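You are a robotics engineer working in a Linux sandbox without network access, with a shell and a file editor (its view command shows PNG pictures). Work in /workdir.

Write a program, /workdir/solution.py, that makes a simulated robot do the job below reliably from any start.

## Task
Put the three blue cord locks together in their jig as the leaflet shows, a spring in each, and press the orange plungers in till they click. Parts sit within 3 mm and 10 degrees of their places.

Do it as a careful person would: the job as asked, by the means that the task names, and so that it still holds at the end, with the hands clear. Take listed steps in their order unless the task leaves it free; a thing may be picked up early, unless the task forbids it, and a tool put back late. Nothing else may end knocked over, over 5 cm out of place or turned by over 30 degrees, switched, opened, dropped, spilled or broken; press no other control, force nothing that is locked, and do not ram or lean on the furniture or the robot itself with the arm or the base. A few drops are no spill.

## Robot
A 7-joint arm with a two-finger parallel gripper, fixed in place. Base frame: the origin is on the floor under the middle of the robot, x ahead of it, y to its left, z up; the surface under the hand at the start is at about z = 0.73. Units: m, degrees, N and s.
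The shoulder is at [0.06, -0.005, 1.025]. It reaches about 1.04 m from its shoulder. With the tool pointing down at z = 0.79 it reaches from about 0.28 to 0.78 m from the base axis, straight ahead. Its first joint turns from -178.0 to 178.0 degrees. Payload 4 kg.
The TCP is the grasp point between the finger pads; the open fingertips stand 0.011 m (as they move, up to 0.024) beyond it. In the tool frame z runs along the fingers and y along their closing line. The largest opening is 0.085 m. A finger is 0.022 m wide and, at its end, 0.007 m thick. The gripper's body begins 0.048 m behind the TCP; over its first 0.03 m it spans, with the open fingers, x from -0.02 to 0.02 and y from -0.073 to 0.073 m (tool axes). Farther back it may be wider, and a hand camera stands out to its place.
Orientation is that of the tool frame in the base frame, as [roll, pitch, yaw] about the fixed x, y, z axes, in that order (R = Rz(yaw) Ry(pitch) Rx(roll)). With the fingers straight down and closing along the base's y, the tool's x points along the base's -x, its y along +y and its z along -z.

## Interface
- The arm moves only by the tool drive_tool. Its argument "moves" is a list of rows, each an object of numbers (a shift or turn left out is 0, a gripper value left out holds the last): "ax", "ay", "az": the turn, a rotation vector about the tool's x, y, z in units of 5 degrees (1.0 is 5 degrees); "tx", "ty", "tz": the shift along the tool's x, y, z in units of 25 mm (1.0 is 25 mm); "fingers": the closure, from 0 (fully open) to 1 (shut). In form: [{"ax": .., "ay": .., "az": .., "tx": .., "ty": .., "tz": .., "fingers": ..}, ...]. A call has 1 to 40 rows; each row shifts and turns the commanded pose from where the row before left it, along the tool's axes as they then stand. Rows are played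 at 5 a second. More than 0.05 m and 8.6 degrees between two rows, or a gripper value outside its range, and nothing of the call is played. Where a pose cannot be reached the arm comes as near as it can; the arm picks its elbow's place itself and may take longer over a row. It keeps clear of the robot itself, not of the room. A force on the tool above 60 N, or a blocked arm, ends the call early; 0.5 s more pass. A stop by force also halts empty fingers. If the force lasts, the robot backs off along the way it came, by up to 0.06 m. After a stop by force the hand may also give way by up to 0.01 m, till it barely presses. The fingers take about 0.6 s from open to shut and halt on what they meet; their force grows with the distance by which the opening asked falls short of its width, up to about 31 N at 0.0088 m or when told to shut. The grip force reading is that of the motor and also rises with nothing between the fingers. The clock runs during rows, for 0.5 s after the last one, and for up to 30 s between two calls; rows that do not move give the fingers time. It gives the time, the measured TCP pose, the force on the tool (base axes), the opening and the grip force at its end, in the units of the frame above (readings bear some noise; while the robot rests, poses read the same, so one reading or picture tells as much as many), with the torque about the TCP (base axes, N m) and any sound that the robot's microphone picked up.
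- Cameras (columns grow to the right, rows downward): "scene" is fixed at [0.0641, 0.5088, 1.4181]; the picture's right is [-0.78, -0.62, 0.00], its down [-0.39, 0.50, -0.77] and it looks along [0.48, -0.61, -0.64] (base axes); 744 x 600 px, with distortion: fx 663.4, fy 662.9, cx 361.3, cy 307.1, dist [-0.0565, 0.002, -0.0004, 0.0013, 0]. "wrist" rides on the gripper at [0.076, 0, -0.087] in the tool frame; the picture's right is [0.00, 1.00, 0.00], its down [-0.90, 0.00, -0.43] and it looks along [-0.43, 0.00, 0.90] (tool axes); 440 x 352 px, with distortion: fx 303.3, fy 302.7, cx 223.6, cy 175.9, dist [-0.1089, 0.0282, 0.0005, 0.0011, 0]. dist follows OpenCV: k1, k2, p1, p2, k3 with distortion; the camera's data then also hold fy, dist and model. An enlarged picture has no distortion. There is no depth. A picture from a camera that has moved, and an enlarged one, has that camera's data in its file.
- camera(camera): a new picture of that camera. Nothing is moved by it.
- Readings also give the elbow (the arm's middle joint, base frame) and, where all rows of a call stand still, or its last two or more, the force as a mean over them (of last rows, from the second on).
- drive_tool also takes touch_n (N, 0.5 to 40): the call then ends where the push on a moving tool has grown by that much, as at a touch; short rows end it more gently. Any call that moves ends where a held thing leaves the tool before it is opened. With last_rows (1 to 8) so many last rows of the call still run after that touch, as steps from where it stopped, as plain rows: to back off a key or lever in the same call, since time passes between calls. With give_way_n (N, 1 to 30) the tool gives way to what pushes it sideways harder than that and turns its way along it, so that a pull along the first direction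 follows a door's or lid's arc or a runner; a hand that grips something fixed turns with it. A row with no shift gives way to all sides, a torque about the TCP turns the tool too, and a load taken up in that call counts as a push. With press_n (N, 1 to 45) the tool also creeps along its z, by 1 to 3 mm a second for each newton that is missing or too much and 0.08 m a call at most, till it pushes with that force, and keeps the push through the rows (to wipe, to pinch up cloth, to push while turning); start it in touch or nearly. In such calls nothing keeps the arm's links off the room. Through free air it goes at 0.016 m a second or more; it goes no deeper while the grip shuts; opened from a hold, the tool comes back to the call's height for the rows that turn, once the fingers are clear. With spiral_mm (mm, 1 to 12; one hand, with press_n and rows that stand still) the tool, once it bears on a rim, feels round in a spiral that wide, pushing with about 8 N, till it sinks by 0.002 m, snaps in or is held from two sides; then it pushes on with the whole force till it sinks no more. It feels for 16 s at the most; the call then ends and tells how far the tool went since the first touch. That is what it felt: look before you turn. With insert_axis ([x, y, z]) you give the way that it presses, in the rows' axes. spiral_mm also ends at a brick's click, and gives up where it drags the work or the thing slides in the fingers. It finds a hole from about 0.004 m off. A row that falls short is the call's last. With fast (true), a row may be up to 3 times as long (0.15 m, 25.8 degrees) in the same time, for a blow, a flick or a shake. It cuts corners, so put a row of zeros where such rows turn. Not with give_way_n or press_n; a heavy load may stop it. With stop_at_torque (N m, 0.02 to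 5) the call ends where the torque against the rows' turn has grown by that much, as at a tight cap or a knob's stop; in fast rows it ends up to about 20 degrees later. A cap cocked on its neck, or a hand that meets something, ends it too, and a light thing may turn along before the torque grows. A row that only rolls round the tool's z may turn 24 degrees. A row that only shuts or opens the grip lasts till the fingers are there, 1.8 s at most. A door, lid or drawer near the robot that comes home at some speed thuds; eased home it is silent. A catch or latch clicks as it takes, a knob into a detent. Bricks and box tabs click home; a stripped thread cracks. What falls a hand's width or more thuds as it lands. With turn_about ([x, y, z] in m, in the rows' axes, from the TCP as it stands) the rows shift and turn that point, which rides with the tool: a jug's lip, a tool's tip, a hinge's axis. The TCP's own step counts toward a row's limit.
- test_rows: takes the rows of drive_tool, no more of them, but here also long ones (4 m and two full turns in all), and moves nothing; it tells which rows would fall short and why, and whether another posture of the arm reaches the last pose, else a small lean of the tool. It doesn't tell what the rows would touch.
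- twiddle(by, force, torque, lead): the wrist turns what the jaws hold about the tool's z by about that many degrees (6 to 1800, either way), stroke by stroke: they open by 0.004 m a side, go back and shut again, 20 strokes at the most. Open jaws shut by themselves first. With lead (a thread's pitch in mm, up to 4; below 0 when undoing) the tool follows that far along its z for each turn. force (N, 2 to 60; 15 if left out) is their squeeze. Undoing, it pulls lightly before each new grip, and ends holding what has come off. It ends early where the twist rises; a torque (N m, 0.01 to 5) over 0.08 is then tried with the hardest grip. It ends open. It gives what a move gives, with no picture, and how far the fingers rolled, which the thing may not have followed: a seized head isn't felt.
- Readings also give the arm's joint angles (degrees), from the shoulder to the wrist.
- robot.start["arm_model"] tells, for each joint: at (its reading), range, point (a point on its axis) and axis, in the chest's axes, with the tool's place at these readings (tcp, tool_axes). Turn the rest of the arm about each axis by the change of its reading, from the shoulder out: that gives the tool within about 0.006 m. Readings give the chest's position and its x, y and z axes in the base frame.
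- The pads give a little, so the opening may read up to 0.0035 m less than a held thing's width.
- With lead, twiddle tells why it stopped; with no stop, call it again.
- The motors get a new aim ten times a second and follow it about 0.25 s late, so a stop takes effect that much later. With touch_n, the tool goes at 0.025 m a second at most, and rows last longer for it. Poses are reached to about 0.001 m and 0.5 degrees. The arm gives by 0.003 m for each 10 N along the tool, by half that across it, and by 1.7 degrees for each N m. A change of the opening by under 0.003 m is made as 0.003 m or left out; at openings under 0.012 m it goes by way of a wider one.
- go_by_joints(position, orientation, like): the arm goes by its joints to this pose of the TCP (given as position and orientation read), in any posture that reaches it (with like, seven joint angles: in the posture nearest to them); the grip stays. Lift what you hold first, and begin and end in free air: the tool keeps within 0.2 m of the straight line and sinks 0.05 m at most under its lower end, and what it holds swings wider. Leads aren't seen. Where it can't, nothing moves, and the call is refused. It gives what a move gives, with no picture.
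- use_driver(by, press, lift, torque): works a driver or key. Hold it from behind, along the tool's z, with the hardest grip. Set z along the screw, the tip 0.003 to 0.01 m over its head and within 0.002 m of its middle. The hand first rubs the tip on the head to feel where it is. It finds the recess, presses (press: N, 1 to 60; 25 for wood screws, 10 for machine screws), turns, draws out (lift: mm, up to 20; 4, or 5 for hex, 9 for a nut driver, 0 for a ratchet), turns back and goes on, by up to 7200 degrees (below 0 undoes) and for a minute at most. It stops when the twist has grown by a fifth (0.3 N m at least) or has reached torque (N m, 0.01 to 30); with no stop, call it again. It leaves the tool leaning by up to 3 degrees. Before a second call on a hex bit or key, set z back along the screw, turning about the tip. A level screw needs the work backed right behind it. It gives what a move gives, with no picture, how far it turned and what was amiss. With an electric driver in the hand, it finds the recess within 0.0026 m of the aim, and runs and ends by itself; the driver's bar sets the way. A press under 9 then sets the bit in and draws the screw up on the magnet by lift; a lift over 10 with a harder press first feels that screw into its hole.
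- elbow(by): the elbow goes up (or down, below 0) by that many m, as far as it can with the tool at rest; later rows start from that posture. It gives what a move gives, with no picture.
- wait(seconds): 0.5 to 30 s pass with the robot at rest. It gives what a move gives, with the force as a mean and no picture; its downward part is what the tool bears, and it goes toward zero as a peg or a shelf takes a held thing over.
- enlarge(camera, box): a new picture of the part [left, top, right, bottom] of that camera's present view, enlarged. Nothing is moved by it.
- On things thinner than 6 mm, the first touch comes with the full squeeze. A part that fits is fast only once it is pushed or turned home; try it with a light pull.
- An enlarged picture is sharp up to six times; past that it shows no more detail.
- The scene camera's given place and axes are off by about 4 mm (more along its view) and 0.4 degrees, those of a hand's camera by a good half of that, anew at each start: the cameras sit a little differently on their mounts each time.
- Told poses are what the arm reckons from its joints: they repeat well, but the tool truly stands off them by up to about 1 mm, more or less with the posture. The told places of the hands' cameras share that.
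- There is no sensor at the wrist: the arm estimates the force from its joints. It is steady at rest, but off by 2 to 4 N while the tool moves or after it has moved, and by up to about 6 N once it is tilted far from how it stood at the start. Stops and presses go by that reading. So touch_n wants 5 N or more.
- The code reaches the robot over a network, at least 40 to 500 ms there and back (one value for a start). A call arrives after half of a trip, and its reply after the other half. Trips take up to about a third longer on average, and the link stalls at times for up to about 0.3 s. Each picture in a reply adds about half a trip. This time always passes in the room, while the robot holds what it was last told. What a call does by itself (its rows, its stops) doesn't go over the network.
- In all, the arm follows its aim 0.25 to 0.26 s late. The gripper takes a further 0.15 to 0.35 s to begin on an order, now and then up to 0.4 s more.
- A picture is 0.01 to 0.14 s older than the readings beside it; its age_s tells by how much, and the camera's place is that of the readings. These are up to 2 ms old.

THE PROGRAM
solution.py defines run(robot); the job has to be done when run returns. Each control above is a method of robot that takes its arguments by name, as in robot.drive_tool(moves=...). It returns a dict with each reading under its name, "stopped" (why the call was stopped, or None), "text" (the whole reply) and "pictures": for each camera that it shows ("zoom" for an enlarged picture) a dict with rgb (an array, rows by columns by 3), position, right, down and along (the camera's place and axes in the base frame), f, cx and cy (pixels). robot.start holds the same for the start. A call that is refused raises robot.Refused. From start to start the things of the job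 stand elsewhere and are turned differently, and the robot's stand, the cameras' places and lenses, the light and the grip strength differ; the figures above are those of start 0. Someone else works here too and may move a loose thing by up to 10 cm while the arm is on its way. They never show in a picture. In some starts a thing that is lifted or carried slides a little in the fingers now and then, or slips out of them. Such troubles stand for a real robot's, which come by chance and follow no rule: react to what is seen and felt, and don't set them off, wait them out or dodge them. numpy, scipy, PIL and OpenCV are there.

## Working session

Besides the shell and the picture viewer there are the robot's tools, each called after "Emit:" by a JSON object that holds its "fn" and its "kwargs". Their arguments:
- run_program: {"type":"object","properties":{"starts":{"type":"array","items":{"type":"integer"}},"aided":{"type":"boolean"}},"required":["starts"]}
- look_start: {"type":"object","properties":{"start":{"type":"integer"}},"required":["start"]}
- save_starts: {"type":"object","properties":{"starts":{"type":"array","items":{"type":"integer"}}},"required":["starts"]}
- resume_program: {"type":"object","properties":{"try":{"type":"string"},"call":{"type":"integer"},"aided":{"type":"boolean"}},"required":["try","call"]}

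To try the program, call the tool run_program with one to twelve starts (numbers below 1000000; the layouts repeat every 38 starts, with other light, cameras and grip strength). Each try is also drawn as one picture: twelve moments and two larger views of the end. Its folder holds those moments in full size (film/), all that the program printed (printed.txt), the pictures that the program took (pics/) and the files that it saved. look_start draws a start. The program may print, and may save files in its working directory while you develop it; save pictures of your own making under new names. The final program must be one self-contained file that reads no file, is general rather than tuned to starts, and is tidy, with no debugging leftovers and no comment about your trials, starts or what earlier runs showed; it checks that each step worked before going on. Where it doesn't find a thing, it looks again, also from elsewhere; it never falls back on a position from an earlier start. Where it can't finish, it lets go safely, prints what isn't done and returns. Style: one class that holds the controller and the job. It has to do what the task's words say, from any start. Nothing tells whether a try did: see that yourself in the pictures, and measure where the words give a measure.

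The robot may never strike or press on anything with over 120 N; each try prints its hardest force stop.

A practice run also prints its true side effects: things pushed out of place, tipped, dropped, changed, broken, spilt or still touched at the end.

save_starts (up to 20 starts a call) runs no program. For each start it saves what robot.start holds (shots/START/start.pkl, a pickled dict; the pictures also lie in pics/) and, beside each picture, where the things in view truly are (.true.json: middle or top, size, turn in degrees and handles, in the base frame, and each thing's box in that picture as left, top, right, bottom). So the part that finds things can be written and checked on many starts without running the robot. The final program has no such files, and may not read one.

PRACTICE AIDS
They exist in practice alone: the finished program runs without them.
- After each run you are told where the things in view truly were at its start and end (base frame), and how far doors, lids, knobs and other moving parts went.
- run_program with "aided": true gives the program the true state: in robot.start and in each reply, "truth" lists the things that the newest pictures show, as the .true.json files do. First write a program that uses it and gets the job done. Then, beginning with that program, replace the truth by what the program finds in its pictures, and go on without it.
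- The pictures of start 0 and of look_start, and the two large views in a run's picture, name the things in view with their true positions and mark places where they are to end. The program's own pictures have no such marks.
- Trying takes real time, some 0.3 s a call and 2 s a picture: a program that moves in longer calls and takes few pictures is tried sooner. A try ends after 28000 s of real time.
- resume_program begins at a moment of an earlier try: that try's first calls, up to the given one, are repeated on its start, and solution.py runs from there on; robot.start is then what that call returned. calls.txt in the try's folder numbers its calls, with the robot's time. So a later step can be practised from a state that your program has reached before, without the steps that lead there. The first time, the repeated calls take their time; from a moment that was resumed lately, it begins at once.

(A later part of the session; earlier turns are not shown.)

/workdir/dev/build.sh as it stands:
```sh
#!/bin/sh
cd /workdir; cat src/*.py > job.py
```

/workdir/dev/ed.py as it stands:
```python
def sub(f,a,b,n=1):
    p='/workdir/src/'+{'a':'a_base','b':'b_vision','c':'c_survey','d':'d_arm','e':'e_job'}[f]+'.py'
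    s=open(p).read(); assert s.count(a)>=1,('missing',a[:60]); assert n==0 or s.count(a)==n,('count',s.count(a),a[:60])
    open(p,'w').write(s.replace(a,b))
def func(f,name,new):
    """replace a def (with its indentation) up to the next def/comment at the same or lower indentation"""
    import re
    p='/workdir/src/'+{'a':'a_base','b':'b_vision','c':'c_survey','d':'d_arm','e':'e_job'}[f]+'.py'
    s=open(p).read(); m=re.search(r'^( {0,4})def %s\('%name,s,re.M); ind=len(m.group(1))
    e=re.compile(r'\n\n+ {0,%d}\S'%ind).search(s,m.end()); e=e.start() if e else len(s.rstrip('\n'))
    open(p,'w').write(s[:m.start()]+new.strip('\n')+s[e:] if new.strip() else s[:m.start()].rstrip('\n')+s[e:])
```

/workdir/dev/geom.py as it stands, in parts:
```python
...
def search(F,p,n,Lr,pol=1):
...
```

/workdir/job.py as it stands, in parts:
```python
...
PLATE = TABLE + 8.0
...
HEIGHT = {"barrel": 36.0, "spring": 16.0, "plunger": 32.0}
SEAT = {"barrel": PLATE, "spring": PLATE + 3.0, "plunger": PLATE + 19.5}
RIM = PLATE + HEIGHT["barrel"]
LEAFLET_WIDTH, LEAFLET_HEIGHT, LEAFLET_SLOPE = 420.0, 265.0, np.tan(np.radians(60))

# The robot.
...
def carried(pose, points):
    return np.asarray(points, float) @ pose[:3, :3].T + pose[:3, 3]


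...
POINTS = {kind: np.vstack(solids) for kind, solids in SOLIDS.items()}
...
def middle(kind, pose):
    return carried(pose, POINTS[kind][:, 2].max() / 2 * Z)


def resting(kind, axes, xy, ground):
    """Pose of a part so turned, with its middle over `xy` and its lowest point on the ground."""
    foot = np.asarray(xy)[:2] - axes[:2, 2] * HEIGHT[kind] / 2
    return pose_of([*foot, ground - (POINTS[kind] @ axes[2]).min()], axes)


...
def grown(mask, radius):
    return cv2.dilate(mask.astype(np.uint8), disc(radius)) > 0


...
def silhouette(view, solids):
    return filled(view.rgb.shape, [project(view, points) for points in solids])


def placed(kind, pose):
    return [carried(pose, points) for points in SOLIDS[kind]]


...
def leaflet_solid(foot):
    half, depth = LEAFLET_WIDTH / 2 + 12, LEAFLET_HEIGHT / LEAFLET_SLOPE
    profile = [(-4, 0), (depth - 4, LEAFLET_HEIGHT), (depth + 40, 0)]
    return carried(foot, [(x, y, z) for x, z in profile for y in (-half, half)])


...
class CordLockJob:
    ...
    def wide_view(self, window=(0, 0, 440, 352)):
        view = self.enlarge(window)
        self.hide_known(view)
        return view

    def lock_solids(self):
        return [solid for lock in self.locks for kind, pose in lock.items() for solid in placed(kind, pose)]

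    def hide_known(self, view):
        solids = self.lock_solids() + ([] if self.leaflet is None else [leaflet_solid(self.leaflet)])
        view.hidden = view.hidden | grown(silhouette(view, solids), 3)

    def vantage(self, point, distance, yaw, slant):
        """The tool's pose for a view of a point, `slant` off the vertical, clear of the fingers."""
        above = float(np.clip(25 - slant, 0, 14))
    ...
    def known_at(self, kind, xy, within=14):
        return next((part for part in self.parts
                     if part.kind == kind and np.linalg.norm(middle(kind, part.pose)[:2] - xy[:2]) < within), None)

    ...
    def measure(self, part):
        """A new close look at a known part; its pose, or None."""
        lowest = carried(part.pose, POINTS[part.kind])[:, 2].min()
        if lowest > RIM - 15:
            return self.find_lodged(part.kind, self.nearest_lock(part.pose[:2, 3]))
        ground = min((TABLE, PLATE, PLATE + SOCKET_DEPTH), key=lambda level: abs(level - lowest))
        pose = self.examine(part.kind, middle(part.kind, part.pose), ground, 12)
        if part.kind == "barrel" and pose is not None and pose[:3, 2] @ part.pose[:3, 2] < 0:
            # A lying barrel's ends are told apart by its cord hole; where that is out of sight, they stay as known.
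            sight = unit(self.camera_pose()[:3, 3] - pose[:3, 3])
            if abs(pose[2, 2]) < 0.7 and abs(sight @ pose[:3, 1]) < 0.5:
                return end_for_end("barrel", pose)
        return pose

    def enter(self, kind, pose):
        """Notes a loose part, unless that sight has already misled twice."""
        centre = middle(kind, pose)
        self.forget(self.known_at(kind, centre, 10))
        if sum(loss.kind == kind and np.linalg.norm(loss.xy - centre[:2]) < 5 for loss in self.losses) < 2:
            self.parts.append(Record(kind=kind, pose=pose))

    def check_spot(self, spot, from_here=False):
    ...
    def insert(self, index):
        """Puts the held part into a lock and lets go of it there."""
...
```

```bash
cd /workdir; python3 - <<'E'
import sys; sys.path.insert(0,'dev')
from ed import *
func('e','enter','''    def enter(self, kind, pose):
        """Notes a loose part, unless it is known or that sight has already misled twice."""
        centre = middle(kind, pose)
        misled = sum(loss.kind == kind and np.linalg.norm(loss.xy - centre[:2]) < 5 for loss in self.losses)
        if misled < 2 and not self.known_at(kind, centre, 10):
            self.parts.append(Record(kind=kind, pose=pose))
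''')
func('e','hide_known','''    def hide_known(self, view):
        """Hides what stands too high to be taken for something on the table."""
        solids = self.lock_solids() + ([] if self.leaflet is None else [leaflet_solid(self.leaflet)])
        solids += [solid for part in self.parts if bottom(part) > LODGED for solid in placed(part.kind, part.pose)]
        view.hidden = view.hidden | grown(silhouette(view, solids), 3)
''')
sub('e','''        lowest = carried(part.pose, POINTS[part.kind])[:, 2].min()
        if lowest > RIM - 15:
''','''        if bottom(part) > LODGED:
''')
sub('e','abs(level - lowest))','abs(level - bottom(part)))')
sub('a','''RIM = PLATE + HEIGHT["barrel"]
''','''RIM = PLATE + HEIGHT["barrel"]
LODGED = RIM - 15.0  # a loose part that reaches no lower than this rests on a barrel
''')
sub('a','''def resting(kind, axes, xy, ground):''','''def bottom(part):
    return carried(part.pose, POINTS[part.kind])[:, 2].min()


def resting(kind, axes, xy, ground):''')
E
dev/build.sh; awk 'length>120' job.py; python3 - <<'E'
import ast,re
src=open('/workdir/job.py').read(); t=ast.parse(src)
names=[n.name for n in ast.walk(t) if isinstance(n,(ast.FunctionDef,ast.ClassDef))]
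names+=[x.id for n in t.body if isinstance(n,ast.Assign) for tg in n.targets for x in ast.walk(tg) if isinstance(x,ast.Name)]
print('unused:',[n for n in set(names) if len(re.findall(r'\b'+n+r'\b',src))<2])
print([l for l in src.split('\n') if re.search(r'open\(|pickle|truth|start ?\d|trial|debug|print\(',l)])
print(len(src.split('\n')))
E
sed -n '/def measure(self/,/def check_spot/p;/def find_lodged/,/def tool_for/p;/def follow_up/,/def make_room/p' job.py
```

```text
unused: ['__init__']
['            print("Setback:", trouble)', '                print(f"Not done: lock {index + 1} lacks its {\', \'.join(lacking)}.")', '                print(f"Not done: lock {index + 1} was pressed but not heard to click.")', '            print("All three cord locks are together.")']
1713
    def measure(self, part):
        """A new close look at a known part; its pose, or None."""
        if bottom(part) > LODGED:
            return self.find_lodged(part.kind, self.nearest_lock(part.pose[:2, 3]))
        ground = min((TABLE, PLATE, PLATE + SOCKET_DEPTH), key=lambda level: abs(level - bottom(part)))
        pose = self.examine(part.kind, middle(part.kind, part.pose), ground, 12)
        if part.kind == "barrel" and pose is not None and pose[:3, 2] @ part.pose[:3, 2] < 0:
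            # A lying barrel's ends are told apart by its cord hole; where that is out of sight, they stay as known.
            sight = unit(self.camera_pose()[:3, 3] - pose[:3, 3])
            if abs(pose[2, 2]) < 0.7 and abs(sight @ pose[:3, 1]) < 0.5:
                return end_for_end("barrel", pose)
        return pose

    def enter(self, kind, pose):
        """Notes a loose part, unless it is known or that sight has already misled twice."""
        centre = middle(kind, pose)
        misled = sum(loss.kind == kind and np.linalg.norm(loss.xy - centre[:2]) < 5 for loss in self.losses)
        if misled < 2 and not self.known_at(kind, centre, 10):
            self.parts.append(Record(kind=kind, pose=pose))

    def check_spot(self, spot, from_here=False):
    def find_lodged(self, kind, index):
        """The pose of a part that has lodged across a barrel's mouth or rests on its rim, or None."""
        seat = self.seat(kind, index)
        if kind != "spring":
            return self.examine(kind, np.array([*seat[:2, 3], RIM + HEIGHT[kind] / 2]), RIM, 14)
        mouth = shifted(seat, (RIM - 5 - seat[2, 3]) * Z)
        poses = [tipped("spring", shifted(mouth, 2.5 * (lean == 90) * Z), side * lean * turn(yaw * Z) @ seat[:3, 0])
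                 for lean, yaw, side in product((30, 45, 65, 90), range(-50, 51, 25), (-1, 1))]
        poses += [shifted(mouth, seat[:3, :3] @ [x, y, 5]) for x, y in product((-7, 7), (-5, 5))]
        view = self.zoom(carried(mouth, 10 * Z), 42)
        rough = find_coil(view, poses, 6, []).pose
        fit = find_coil(view, [rough], 2, [4 * Z, 3 * unit(np.cross(Z, rough[:3, 2]))])
        return fit.pose if fit.score > SURE["spring"] + 0.03 else None

    def check_lock(self, kind, index):
        """Looks whether a part is in its place in a lock, and notes what it saw."""
        if kind == "spring":
            self.set_opening(40)
            self.look_at(carried(self.seat(kind, index), 16 * Z), 180, [3, -6], self.jig_yaws())
            pose = self.find_spring(index)
        else:
            self.look_at(carried(self.seat(kind, index), 24 * Z), 185, [22, -20], self.jig_yaws())
            pose = self.find_seated(kind, index)
        lock = {other: self.locks[index][other] for other in KINDS[:KINDS.index(kind)]}
        self.locks[index] = lock if pose is None else {**self.locks[index], kind: pose}
        if pose is None and lock and (lodged := self.find_lodged(kind, index)) is not None:
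            self.enter(kind, lodged)
        return pose is not None

    def tool_for(self, pose):
    def follow_up(self, gone):
        """Finds a part again that was let go or lost: in the lock that it was over, or else around there."""
        index = self.nearest_lock(gone.xy)
        lock, over_it = self.locks[index], np.linalg.norm(gone.xy - socket_pose(self.jig, index)[:2, 3]) < 27
        if over_it and len(lock) >= KINDS.index(gone.kind):
            if self.check_lock(gone.kind, index) and gone.kind not in lock:
                return
        if self.missing(gone.kind) > 0:
            self.search_near(gone)

    def look_again(self, kind):
        """Looks for the parts of a kind in the locks and then all over the table."""
        self.tries[kind] += 1
        self.duds, self.parts, self.losses = [], [], []
        for index, lock in enumerate(self.locks):
            if len(lock) == KINDS.index(kind):
                self.check_lock(kind, index)
        self.set_opening(FULL_OPENING)
        self.take_stock(self.survey((0, -40, 30)[self.tries[kind] % 3]), 10 * self.tries[kind])

    def advance(self, kind, index):
        """One step toward having a part of that kind in a lock."""
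        if kind == "spring" and self.missing(kind) > 0 and self.check_lock(kind, index):
            return  # a lost spring has fallen into this barrel
        choice = self.choose(kind)
        if choice is None:
            self.make_room(kind)
            return
        grasp = self.pick(*choice)
        if self.held.kind == kind and grasp.direct:
            self.insert(index)
        else:
            self.put_down(grasp.rest)

    def make_room(self, kind):
```

```bash
cd /workdir; cp job.py solution.py; cp job.py solution_fallback.py; md5sum solution.py
```

```text
90abf432b87d5fd434a45343849fb31c  solution.py
```

Emit:
{"fn": "run_program", "kwargs": {"starts": [380,383,386,389,392,395,398,401,404,407,410,413]}}

```text
start 380: the program ran to its end; ended at 518 s after 381 calls; force stops 0; side effects: none; picture: runs/033_start380/film.png
truly, at the start (base frame, m): lock barrel middle [0.506, -0.167, 0.748], turned -35.0 degrees; barrel spring middle [0.414, 0.177, 0.738], turned -148.0 degrees; lock barrel middle [0.558, -0.113, 0.748], turned -114.0 degrees; barrel spring middle [0.612, -0.134, 0.738], turned 106.0 degrees; lock barrel middle [0.436, 0.082, 0.748], turned -65.0 degrees; barrel spring middle [0.676, 0.129, 0.738], turned 3.0 degrees; barrel plunger middle [0.444, -0.184, 0.746], turned -6.0 degrees; barrel plunger middle [0.685, -0.096, 0.746], turned 70.0 degrees; barrel plunger middle [0.58, -0.192, 0.746], turned 39.0 degrees; peg block middle [0.478, -0.02, 0.739], turned -90.0 degrees; barrel lock leaflet middle [0.832, 0.048, 0.863], turned -93.0 degrees
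truly, at the end (base frame, m): lock barrel middle [0.608, -0.02, 0.756], turned -90.0 degrees; lock barrel middle [0.608, -0.076, 0.756], turned -91.0 degrees; lock barrel middle [0.608, 0.034, 0.756], turned -91.0 degrees; barrel plunger middle [0.608, 0.034, 0.773], turned -90.0 degrees; barrel plunger middle [0.608, -0.076, 0.773], turned 89.0 degrees; barrel plunger middle [0.608, -0.02, 0.773], turned 90.0 degrees; peg block middle [0.478, -0.02, 0.739], turned -90.0 degrees; barrel lock leaflet middle [0.832, 0.048, 0.863], turned -93.0 degrees; red buckle socket middle [0.583, 0.398, 0.736], turned -82.0 degrees; box of barrels middle [0.918, -0.232, 0.75], turned -90.0 degrees
Setback: a spring is not where it was
All three cord locks are together.

start 383: the program ran to its end; ended at 479 s after 365 calls; force stops 0; side effects: none; picture: runs/033_start383/film.png
truly, at the start (base frame, m): lock barrel middle [0.752, 0.035, 0.748], turned -52.0 degrees; barrel spring middle [0.487, -0.125, 0.738], turned 151.0 degrees; lock barrel middle [0.714, 0.26, 0.748], turned -50.0 degrees; barrel spring middle [0.696, 0.158, 0.738], turned -158.0 degrees; lock barrel middle [0.646, 0.234, 0.748], turned -179.0 degrees; barrel spring middle [0.601, 0.318, 0.738], turned -16.0 degrees; barrel plunger middle [0.609, -0.161, 0.746], turned 124.0 degrees; barrel plunger middle [0.741, 0.189, 0.746], turned 162.0 degrees; barrel plunger middle [0.601, 0.008, 0.746], turned 51.0 degrees; black buckle clip middle [0.511, 0.574, 0.736], turned -102.0 degrees; peg block middle [0.528, 0.08, 0.739], turned -90.0 degrees
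truly, at the end (base frame, m): lock barrel middle [0.658, 0.025, 0.756], turned -90.0 degrees; lock barrel middle [0.658, 0.135, 0.756], turned -90.0 degrees; lock barrel middle [0.658, 0.08, 0.756], turned -90.0 degrees; barrel plunger middle [0.658, 0.135, 0.773], turned 90.0 degrees; barrel plunger middle [0.658, 0.08, 0.773], turned 88.0 degrees; barrel plunger middle [0.658, 0.025, 0.773], turned 91.0 degrees; peg block middle [0.528, 0.08, 0.739], turned -90.0 degrees; barrel lock leaflet middle [0.92, 0.175, 0.863], turned -92.0 degrees; red buckle socket middle [0.633, 0.498, 0.736], turned -82.0 degrees; box of d rings middle [0.968, -0.132, 0.83], turned -87.0 degrees; box of cord ends middle [0.968, -0.132, 0.79], turned -92.0 degrees; box of barrels middle [0.968, -0.132, 0.75], turned -90.0 degrees
All three cord locks are together.

start 386: the program ran to its end; ended at 788 s after 470 calls; force stops 0; side effects: none; picture: runs/033_start386/film.png
truly, at the start (base frame, m): lock barrel middle [0.613, 0.25, 0.748], turned -28.0 degrees; barrel spring middle [0.562, 0.193, 0.738], turned 83.0 degrees; lock barrel middle [0.688, -0.022, 0.748], turned -167.0 degrees; barrel spring middle [0.867, -0.185, 0.738], turned -114.0 degrees; lock barrel middle [0.83, 0.33, 0.748], turned -50.0 degrees; barrel spring middle [0.779, 0.02, 0.746], turned 166.0 degrees; barrel plunger middle [0.585, -0.171, 0.746], turned -167.0 degrees; barrel plunger middle [0.55, 0.052, 0.746], turned -61.0 degrees; barrel plunger middle [0.747, -0.117, 0.746], turned -166.0 degrees; peg block middle [0.628, 0.03, 0.739], turned -90.0 degrees
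truly, at the end (base frame, m): lock barrel middle [0.758, 0.03, 0.756], turned -91.0 degrees; lock barrel middle [0.758, -0.025, 0.756], turned -90.0 degrees; lock barrel middle [0.758, 0.084, 0.756], turned -90.0 degrees; barrel plunger middle [0.758, 0.084, 0.773], turned -89.0 degrees; barrel plunger middle [0.758, 0.03, 0.773], turned -91.0 degrees; barrel plunger middle [0.758, -0.025, 0.773], turned -89.0 degrees; peg block middle [0.628, 0.03, 0.739], turned -90.0 degrees; barrel lock leaflet middle [0.986, 0.11, 0.863], turned -90.0 degrees; red buckle socket middle [0.733, 0.448, 0.736], turned -82.0 degrees; box of d rings middle [1.068, -0.182, 0.83], turned -87.0 degrees
All three cord locks are together.

start 389: the program ran to its end; ended at 492 s after 379 calls; force stops 0; side effects: none; picture: runs/033_start389/film.png
truly, at the start (base frame, m): lock barrel middle [0.511, -0.046, 0.748], turned -79.0 degrees; barrel spring middle [0.623, -0.242, 0.738], turned -131.0 degrees; lock barrel middle [0.656, 0.333, 0.748], turned 22.0 degrees; barrel spring middle [0.725, 0.27, 0.738], turned -156.0 degrees; lock barrel middle [0.75, 0.178, 0.748], turned -174.0 degrees; barrel spring middle [0.695, -0.094, 0.738], turned -178.0 degrees; barrel plunger middle [0.771, -0.023, 0.746], turned -50.0 degrees; barrel plunger middle [0.56, -0.188, 0.746], turned 76.0 degrees; barrel plunger middle [0.653, 0.111, 0.746], turned -98.0 degrees; peg block middle [0.578, 0.03, 0.739], turned -90.0 degrees
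truly, at the end (base frame, m): lock barrel middle [0.708, 0.03, 0.756], turned -89.0 degrees; lock barrel middle [0.708, 0.085, 0.756], turned 90.0 degrees; lock barrel middle [0.708, -0.025, 0.756], turned -90.0 degrees; barrel plunger middle [0.708, -0.025, 0.773], turned -91.0 degrees; barrel plunger middle [0.708, 0.085, 0.773], turned 89.0 degrees; barrel plunger middle [0.708, 0.03, 0.773], turned -90.0 degrees; peg block middle [0.578, 0.03, 0.739], turned -90.0 degrees; barrel lock leaflet middle [0.968, 0.104, 0.863], turned -88.0 degrees; red buckle socket middle [0.683, 0.448, 0.736], turned -82.0 degrees; box of d rings middle [1.018, -0.182, 0.83], turned -87.0 degrees; box of cord ends middle [1.018, -0.182, 0.79], turned -92.0 degrees; box of barrels middle [1.018, -0.182, 0.75], turned -90.0 degrees
All three cord locks are together.

start 392: the program ran to its end; ended at 720 s after 419 calls; force stops 0; side effects: none; picture: runs/033_start392/film.png
truly, at the start (base frame, m): lock barrel middle [0.435, 0.247, 0.748], turned -104.0 degrees; barrel spring middle [0.425, 0.078, 0.738], turned 107.0 degrees; lock barrel middle [0.567, 0.01, 0.748], turned -125.0 degrees; barrel spring middle [0.387, -0.048, 0.738], turned -49.0 degrees; lock barrel middle [0.442, 0.136, 0.748], turned 174.0 degrees; barrel spring middle [0.63, -0.096, 0.746], turned 52.0 degrees; barrel plunger middle [0.546, 0.141, 0.746], turned -121.0 degrees; barrel plunger middle [0.468, -0.21, 0.746], turned 63.0 degrees; barrel plunger middle [0.545, -0.112, 0.746], turned -39.0 degrees; peg block middle [0.478, -0.02, 0.739], turned -90.0 degrees; barrel lock leaflet middle [0.792, 0.053, 0.863], turned -98.0 degrees; box of d rings middle [0.918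, -0.232, 0.83], turned -87.0 degrees
truly, at the end (base frame, m): lock barrel middle [0.608, 0.035, 0.756], turned -90.0 degrees; lock barrel middle [0.608, -0.075, 0.756], turned -90.0 degrees; lock barrel middle [0.608, -0.02, 0.756], turned 89.0 degrees; barrel plunger middle [0.608, -0.02, 0.773], turned -91.0 degrees; barrel plunger middle [0.608, 0.035, 0.773], turned 91.0 degrees; barrel plunger middle [0.608, -0.075, 0.773], turned -91.0 degrees; barrel lock leaflet middle [0.792, 0.053, 0.863], turned -98.0 degrees; peg block middle [0.478, -0.02, 0.739], turned -90.0 degrees; red buckle socket middle [0.583, 0.398, 0.736], turned -82.0 degrees; box of d rings middle [0.918, -0.232, 0.83], turned -87.0 degrees; box of cord ends middle [0.918, -0.232, 0.79], turned -92.0 degrees; box of barrels middle [0.918, -0.232, 0.75], turned -90.0 degrees
All three cord locks are together.

start 395: the program ran to its end; ended at 536 s after 364 calls; force stops 0; side effects: none; picture: runs/033_start395/film.png
truly, at the start (base frame, m): lock barrel middle [0.55, 0.157, 0.748], turned 53.0 degrees; barrel spring middle [0.623, 0.248, 0.738], turned -135.0 degrees; lock barrel middle [0.615, 0.059, 0.748], turned -56.0 degrees; barrel spring middle [0.744, -0.018, 0.738], turned 41.0 degrees; lock barrel middle [0.658, -0.215, 0.748], turned 62.0 degrees; barrel spring middle [0.492, 0.104, 0.738], turned 176.0 degrees; barrel plunger middle [0.578, -0.145, 0.746], turned -175.0 degrees; barrel plunger middle [0.711, 0.065, 0.746], turned 141.0 degrees; barrel plunger middle [0.578, -0.065, 0.746], turned 107.0 degrees; peg block middle [0.528, -0.02, 0.739], turned -90.0 degrees
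truly, at the end (base frame, m): lock barrel middle [0.658, 0.035, 0.756], turned 90.0 degrees; lock barrel middle [0.658, -0.075, 0.756], turned -90.0 degrees; lock barrel middle [0.658, -0.02, 0.756], turned 90.0 degrees; barrel plunger middle [0.658, 0.035, 0.773], turned -92.0 degrees; barrel plunger middle [0.658, -0.02, 0.773], turned 90.0 degrees; barrel plunger middle [0.658, -0.075, 0.773], turned 88.0 degrees; peg block middle [0.528, -0.02, 0.739], turned -90.0 degrees; barrel lock leaflet middle [0.9, 0.039, 0.863], turned -92.0 degrees; red buckle socket middle [0.633, 0.398, 0.736], turned -82.0 degrees; box of d rings middle [0.968, -0.232, 0.83], turned -87.0 degrees
All three cord locks are together.

start 398: the program ran to its end; ended at 578 s after 352 calls; force stops 0; side effects: none; picture: runs/033_start398/film.png
truly, at the start (base frame, m): lock barrel middle [0.517, 0.145, 0.748], turned 141.0 degrees; barrel spring middle [0.389, -0.066, 0.738], turned 95.0 degrees; lock barrel middle [0.741, -0.143, 0.748], turned -96.0 degrees; barrel spring middle [0.56, -0.046, 0.738], turned 99.0 degrees; lock barrel middle [0.656, 0.062, 0.748], turned -35.0 degrees; barrel spring middle [0.512, 0.097, 0.738], turned 144.0 degrees; barrel plunger middle [0.485, -0.203, 0.746], turned 130.0 degrees; barrel plunger middle [0.589, -0.152, 0.746], turned 50.0 degrees; barrel plunger middle [0.498, -0.125, 0.746], turned -44.0 degrees; peg block middle [0.472, 0.041, 0.739], turned -102.0 degrees
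truly, at the end (base frame, m): lock barrel middle [0.608, 0.03, 0.756], turned 90.0 degrees; lock barrel middle [0.608, 0.085, 0.756], turned -91.0 degrees; lock barrel middle [0.608, -0.025, 0.756], turned -91.0 degrees; barrel plunger middle [0.608, 0.085, 0.773], turned 88.0 degrees; barrel plunger middle [0.608, -0.025, 0.773], turned 89.0 degrees; barrel plunger middle [0.608, 0.03, 0.773], turned -91.0 degrees; peg block middle [0.472, 0.041, 0.739], turned -102.0 degrees; barrel lock leaflet middle [0.86, 0.125, 0.863], turned -89.0 degrees; red buckle socket middle [0.583, 0.448, 0.736], turned -82.0 degrees; box of d rings middle [0.918, -0.182, 0.83], turned -87.0 degrees; box of cord ends middle [0.918, -0.182, 0.79], turned -92.0 degrees; box of barrels middle [0.918, -0.182, 0.75], turned -90.0 degrees
All three cord locks are together.

start 401: the program ran to its end; ended at 758 s after 505 calls; force stops 0; side effects: none; picture: runs/033_start401/film.png
truly, at the start (base frame, m): lock barrel middle [0.5, 0.296, 0.748], turned -74.0 degrees; barrel spring middle [0.62, 0.027, 0.738], turned -138.0 degrees; lock barrel middle [0.75, 0.014, 0.748], turned -135.0 degrees; barrel spring middle [0.528, 0.209, 0.738], turned -148.0 degrees; lock barrel middle [0.806, 0.063, 0.748], turned 178.0 degrees; barrel spring middle [0.828, -0.091, 0.738], turned -114.0 degrees; barrel plunger middle [0.639, -0.115, 0.746], turned 37.0 degrees; barrel plunger middle [0.576, 0.194, 0.746], turned 88.0 degrees; barrel plunger middle [0.515, 0.074, 0.746], turned 163.0 degrees; peg block middle [0.578, 0.03, 0.739], turned -90.0 degrees
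truly, at the end (base frame, m): lock barrel middle [0.708, 0.03, 0.756], turned -90.0 degrees; lock barrel middle [0.708, -0.025, 0.756], turned -90.0 degrees; lock barrel middle [0.708, 0.085, 0.756], turned -91.0 degrees; barrel plunger middle [0.708, -0.025, 0.773], turned 90.0 degrees; barrel plunger middle [0.708, 0.085, 0.773], turned 88.0 degrees; barrel plunger middle [0.708, 0.03, 0.773], turned 89.0 degrees; peg block middle [0.578, 0.03, 0.739], turned -90.0 degrees; barrel lock leaflet middle [0.967, 0.095, 0.863], turned -87.0 degrees; red buckle socket middle [0.683, 0.448, 0.736], turned -82.0 degrees; box of d rings middle [1.018, -0.182, 0.83], turned -87.0 degrees; box of cord ends middle [1.018, -0.182, 0.79], turned -92.0 degrees; box of barrels middle [1.018, -0.182, 0.75], turned -90.0 degrees
Setback: the spring left the fingers
All three cord locks are together.

start 404: the program ran to its end; ended at 693 s after 405 calls; force stops 0; side effects: none; picture: runs/033_start404/film.png
truly, at the start (base frame, m): lock barrel middle [0.637, 0.23, 0.748], turned 41.0 degrees; barrel spring middle [0.535, -0.177, 0.738], turned 113.0 degrees; lock barrel middle [0.699, 0.284, 0.748], turned 96.0 degrees; barrel spring middle [0.457, 0.142, 0.738], turned 80.0 degrees; lock barrel middle [0.57, 0.215, 0.748], turned 78.0 degrees; barrel spring middle [0.472, 0.065, 0.738], turned -178.0 degrees; barrel plunger middle [0.635, -0.019, 0.746], turned -12.0 degrees; barrel plunger middle [0.58, 0.121, 0.746], turned -153.0 degrees; barrel plunger middle [0.647, -0.079, 0.746], turned -74.0 degrees; black buckle clip middle [0.511, 0.574, 0.736], turned -102.0 degrees
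truly, at the end (base frame, m): lock barrel middle [0.659, 0.025, 0.756], turned 90.0 degrees; lock barrel middle [0.658, 0.135, 0.756], turned 90.0 degrees; lock barrel middle [0.658, 0.08, 0.756], turned 90.0 degrees; barrel plunger middle [0.658, 0.135, 0.773], turned -91.0 degrees; barrel plunger middle [0.659, 0.025, 0.773], turned -88.0 degrees; barrel plunger middle [0.658, 0.08, 0.773], turned -92.0 degrees; peg block middle [0.528, 0.08, 0.739], turned -90.0 degrees; barrel lock leaflet middle [0.875, 0.154, 0.863], turned -80.0 degrees; red buckle socket middle [0.633, 0.498, 0.736], turned -82.0 degrees; box of d rings middle [0.968, -0.132, 0.83], turned -87.0 degrees; box of cord ends middle [0.968, -0.132, 0.79], turned -92.0 degrees; box of barrels middle [0.968, -0.132, 0.75], turned -90.0 degrees
All three cord locks are together.

start 407: the program ran to its end; ended at 446 s after 343 calls; force stops 0; side effects: none; picture: runs/033_start407/film.png
truly, at the start (base frame, m): lock barrel middle [0.457, 0.135, 0.748], turned 102.0 degrees; barrel spring middle [0.639, 0.17, 0.738], turned 177.0 degrees; lock barrel middle [0.592, -0.202, 0.748], turned 29.0 degrees; barrel spring middle [0.561, -0.273, 0.738], turned -114.0 degrees; lock barrel middle [0.526, 0.133, 0.748], turned 125.0 degrees; barrel spring middle [0.683, -0.204, 0.738], turned 2.0 degrees; barrel plunger middle [0.623, 0.062, 0.746], turned -133.0 degrees; barrel plunger middle [0.603, -0.032, 0.746], turned 61.0 degrees; barrel plunger middle [0.599, -0.152, 0.746], turned 82.0 degrees; peg block middle [0.428, -0.02, 0.739], turned -90.0 degrees; box of d rings middle [0.868, -0.232, 0.83], turned -87.0 degrees; box of eyelets middle [0.868, -0.315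, 0.83], turned -91.0 degrees; box of cord ends middle [0.868, -0.232, 0.79], turned -92.0 degrees; box of sliders middle [0.868, -0.315, 0.79], turned -88.0 degrees
truly, at the end (base frame, m): lock barrel middle [0.558, -0.02, 0.756], turned 90.0 degrees; lock barrel middle [0.558, 0.036, 0.756], turned 91.0 degrees; lock barrel middle [0.558, -0.075, 0.756], turned 90.0 degrees; barrel plunger middle [0.558, -0.02, 0.773], turned -91.0 degrees; barrel plunger middle [0.558, -0.075, 0.773], turned 89.0 degrees; barrel plunger middle [0.558, 0.036, 0.773], turned 90.0 degrees; peg block middle [0.428, -0.02, 0.739], turned -90.0 degrees; barrel lock leaflet middle [0.801, 0.041, 0.863], turned -91.0 degrees; red buckle socket middle [0.533, 0.398, 0.736], turned -82.0 degrees; box of d rings middle [0.868, -0.232, 0.83], turned -87.0 degrees; box of cord ends middle [0.868, -0.232, 0.79], turned -92.0 degrees; box of barrels middle [0.868, -0.232, 0.75], turned -90.0 degrees
All three cord locks are together.

start 410: the program ran to its end; ended at 512 s after 372 calls; force stops 0; side effects: none; picture: runs/033_start410/film.png
truly, at the start (base frame, m): lock barrel middle [0.371, 0.201, 0.748], turned 20.0 degrees; barrel spring middle [0.655, 0.062, 0.738], turned -103.0 degrees; lock barrel middle [0.626, 0.108, 0.748], turned -134.0 degrees; barrel spring middle [0.482, -0.187, 0.738], turned -177.0 degrees; lock barrel middle [0.507, 0.116, 0.748], turned -145.0 degrees; barrel spring middle [0.625, 0.028, 0.738], turned 84.0 degrees; barrel plunger middle [0.615, 0.157, 0.746], turned -57.0 degrees; barrel plunger middle [0.48, -0.088, 0.746], turned 150.0 degrees; barrel plunger middle [0.623, -0.04, 0.746], turned -152.0 degrees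; peg block middle [0.428, 0.08, 0.739], turned -90.0 degrees; barrel lock leaflet middle [0.8, 0.182, 0.863], turned -90.0 degrees; box of d rings middle [0.868, -0.132, 0.83], turned -87.0 degrees
truly, at the end (base frame, m): lock barrel middle [0.558, 0.135, 0.756], turned 90.0 degrees; lock barrel middle [0.558, 0.08, 0.756], turned -90.0 degrees; lock barrel middle [0.558, 0.025, 0.756], turned -89.0 degrees; barrel plunger middle [0.558, 0.025, 0.773], turned -89.0 degrees; barrel plunger middle [0.558, 0.135, 0.773], turned 90.0 degrees; barrel plunger middle [0.558, 0.08, 0.773], turned -92.0 degrees; peg block middle [0.428, 0.08, 0.739], turned -90.0 degrees; barrel lock leaflet middle [0.8, 0.182, 0.863], turned -90.0 degrees; red buckle socket middle [0.533, 0.498, 0.736], turned -82.0 degrees; box of d rings middle [0.868, -0.132, 0.83], turned -87.0 degrees; box of cord ends middle [0.868, -0.132, 0.79], turned -92.0 degrees; box of barrels middle [0.868, -0.132, 0.75], turned -90.0 degrees
All three cord locks are together.

start 413: the program ran to its end; ended at 836 s after 525 calls; force stops 0; side effects: none; picture: runs/033_start413/film.png
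truly, at the start (base frame, m): lock barrel middle [0.775, 0.156, 0.748], turned -107.0 degrees; barrel spring middle [0.634, 0.295, 0.738], turned -52.0 degrees; lock barrel middle [0.644, -0.039, 0.748], turned -154.0 degrees; barrel spring middle [0.709, 0.164, 0.744], turned 178.0 degrees; lock barrel middle [0.686, 0.274, 0.748], turned -106.0 degrees; barrel spring middle [0.811, 0.265, 0.738], turned -66.0 degrees; barrel plunger middle [0.632, 0.091, 0.746], turned 174.0 degrees; barrel plunger middle [0.516, 0.099, 0.746], turned -79.0 degrees; barrel plunger middle [0.587, 0.186, 0.746], turned -21.0 degrees; peg block middle [0.578, 0.08, 0.739], turned -90.0 degrees
truly, at the end (base frame, m): lock barrel middle [0.708, 0.136, 0.756], turned -90.0 degrees; lock barrel middle [0.708, 0.025, 0.756], turned -90.0 degrees; lock barrel middle [0.708, 0.081, 0.756], turned -90.0 degrees; barrel plunger middle [0.708, 0.025, 0.773], turned 88.0 degrees; barrel plunger middle [0.708, 0.081, 0.773], turned -90.0 degrees; barrel plunger middle [0.708, 0.136, 0.773], turned -91.0 degrees; peg block middle [0.578, 0.08, 0.739], turned -90.0 degrees; barrel lock leaflet middle [0.952, 0.156, 0.863], turned -93.0 degrees; red buckle socket middle [0.683, 0.498, 0.736], turned -82.0 degrees; box of d rings middle [1.018, -0.132, 0.83], turned -87.0 degrees; box of cord ends middle [1.018, -0.132, 0.79], turned -92.0 degrees
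Setback: a plunger is not where it was
All three cord locks are together.
```

```bash
cd /workdir && md5sum solution.py job.py && wc -l solution.py && ls runs | tail -15 && ls runs/033_start401
```

```text
90abf432b87d5fd434a45343849fb31c  solution.py
90abf432b87d5fd434a45343849fb31c  job.py
1712 solution.py
030_start83
031_start81
032_start83
033_start380
033_start383
033_start386
033_start389
033_start392
033_start395
033_start398
033_start401
033_start404
033_start407
033_start410
033_start413
calls.txt
film
film.png
pics
printed.txt
solution.py
```

View /workdir/runs/033_start401/film.png

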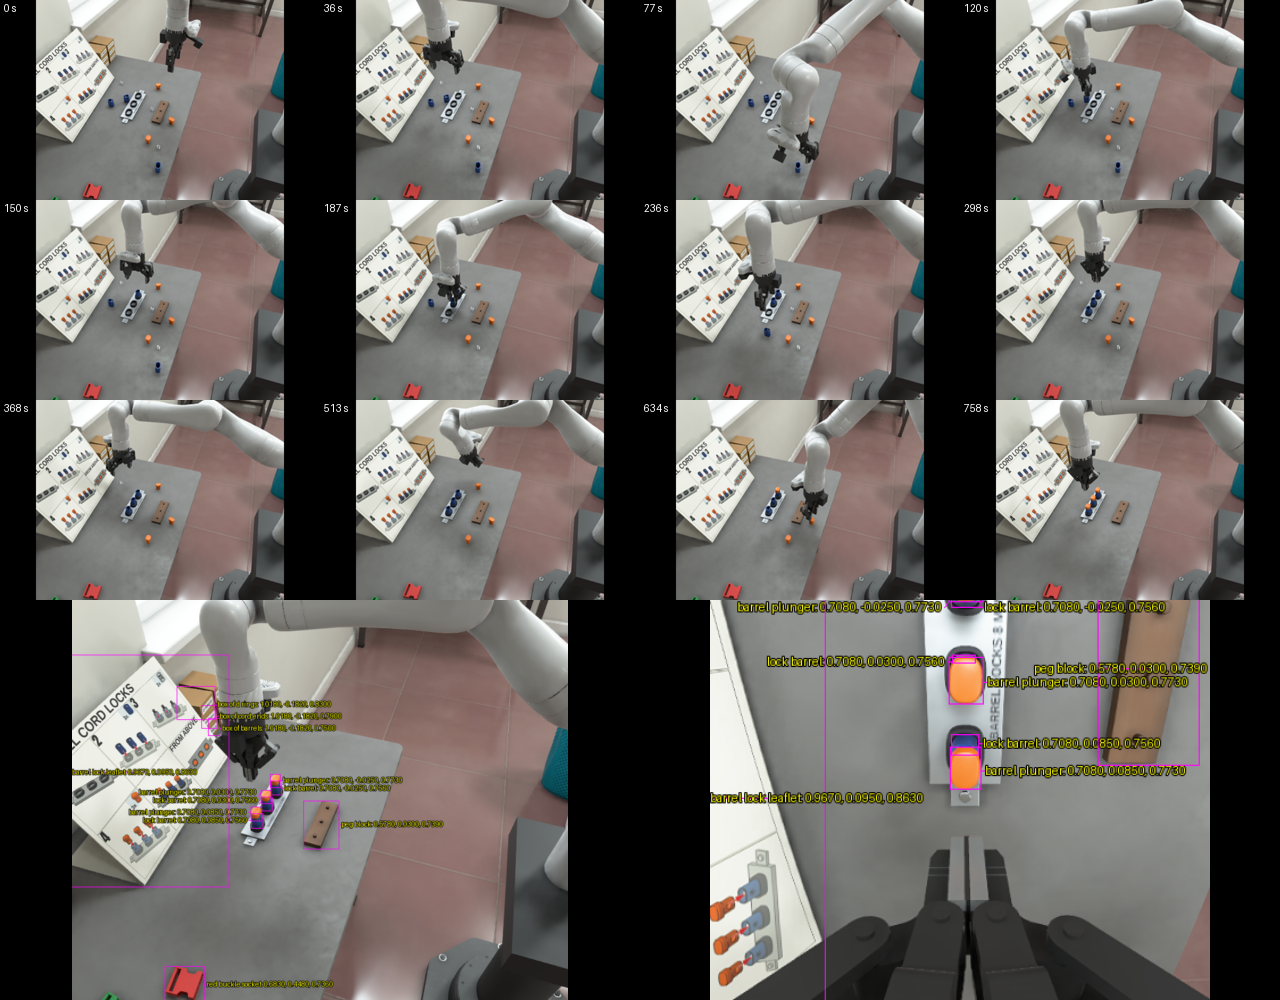

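```bash
cd /workdir && cat runs/033_start401/printed.txt; echo ----; cat runs/033_start380/printed.txt; echo ----; cat runs/033_start413/printed.txt; cmp runs/033_start401/solution.py solution.py && echo same
```

```text
Setback: the spring left the fingers
All three cord locks are together.
----
Setback: a spring is not where it was
All three cord locks are together.
----
Setback: a plunger is not where it was
All three cord locks are together.
same
```

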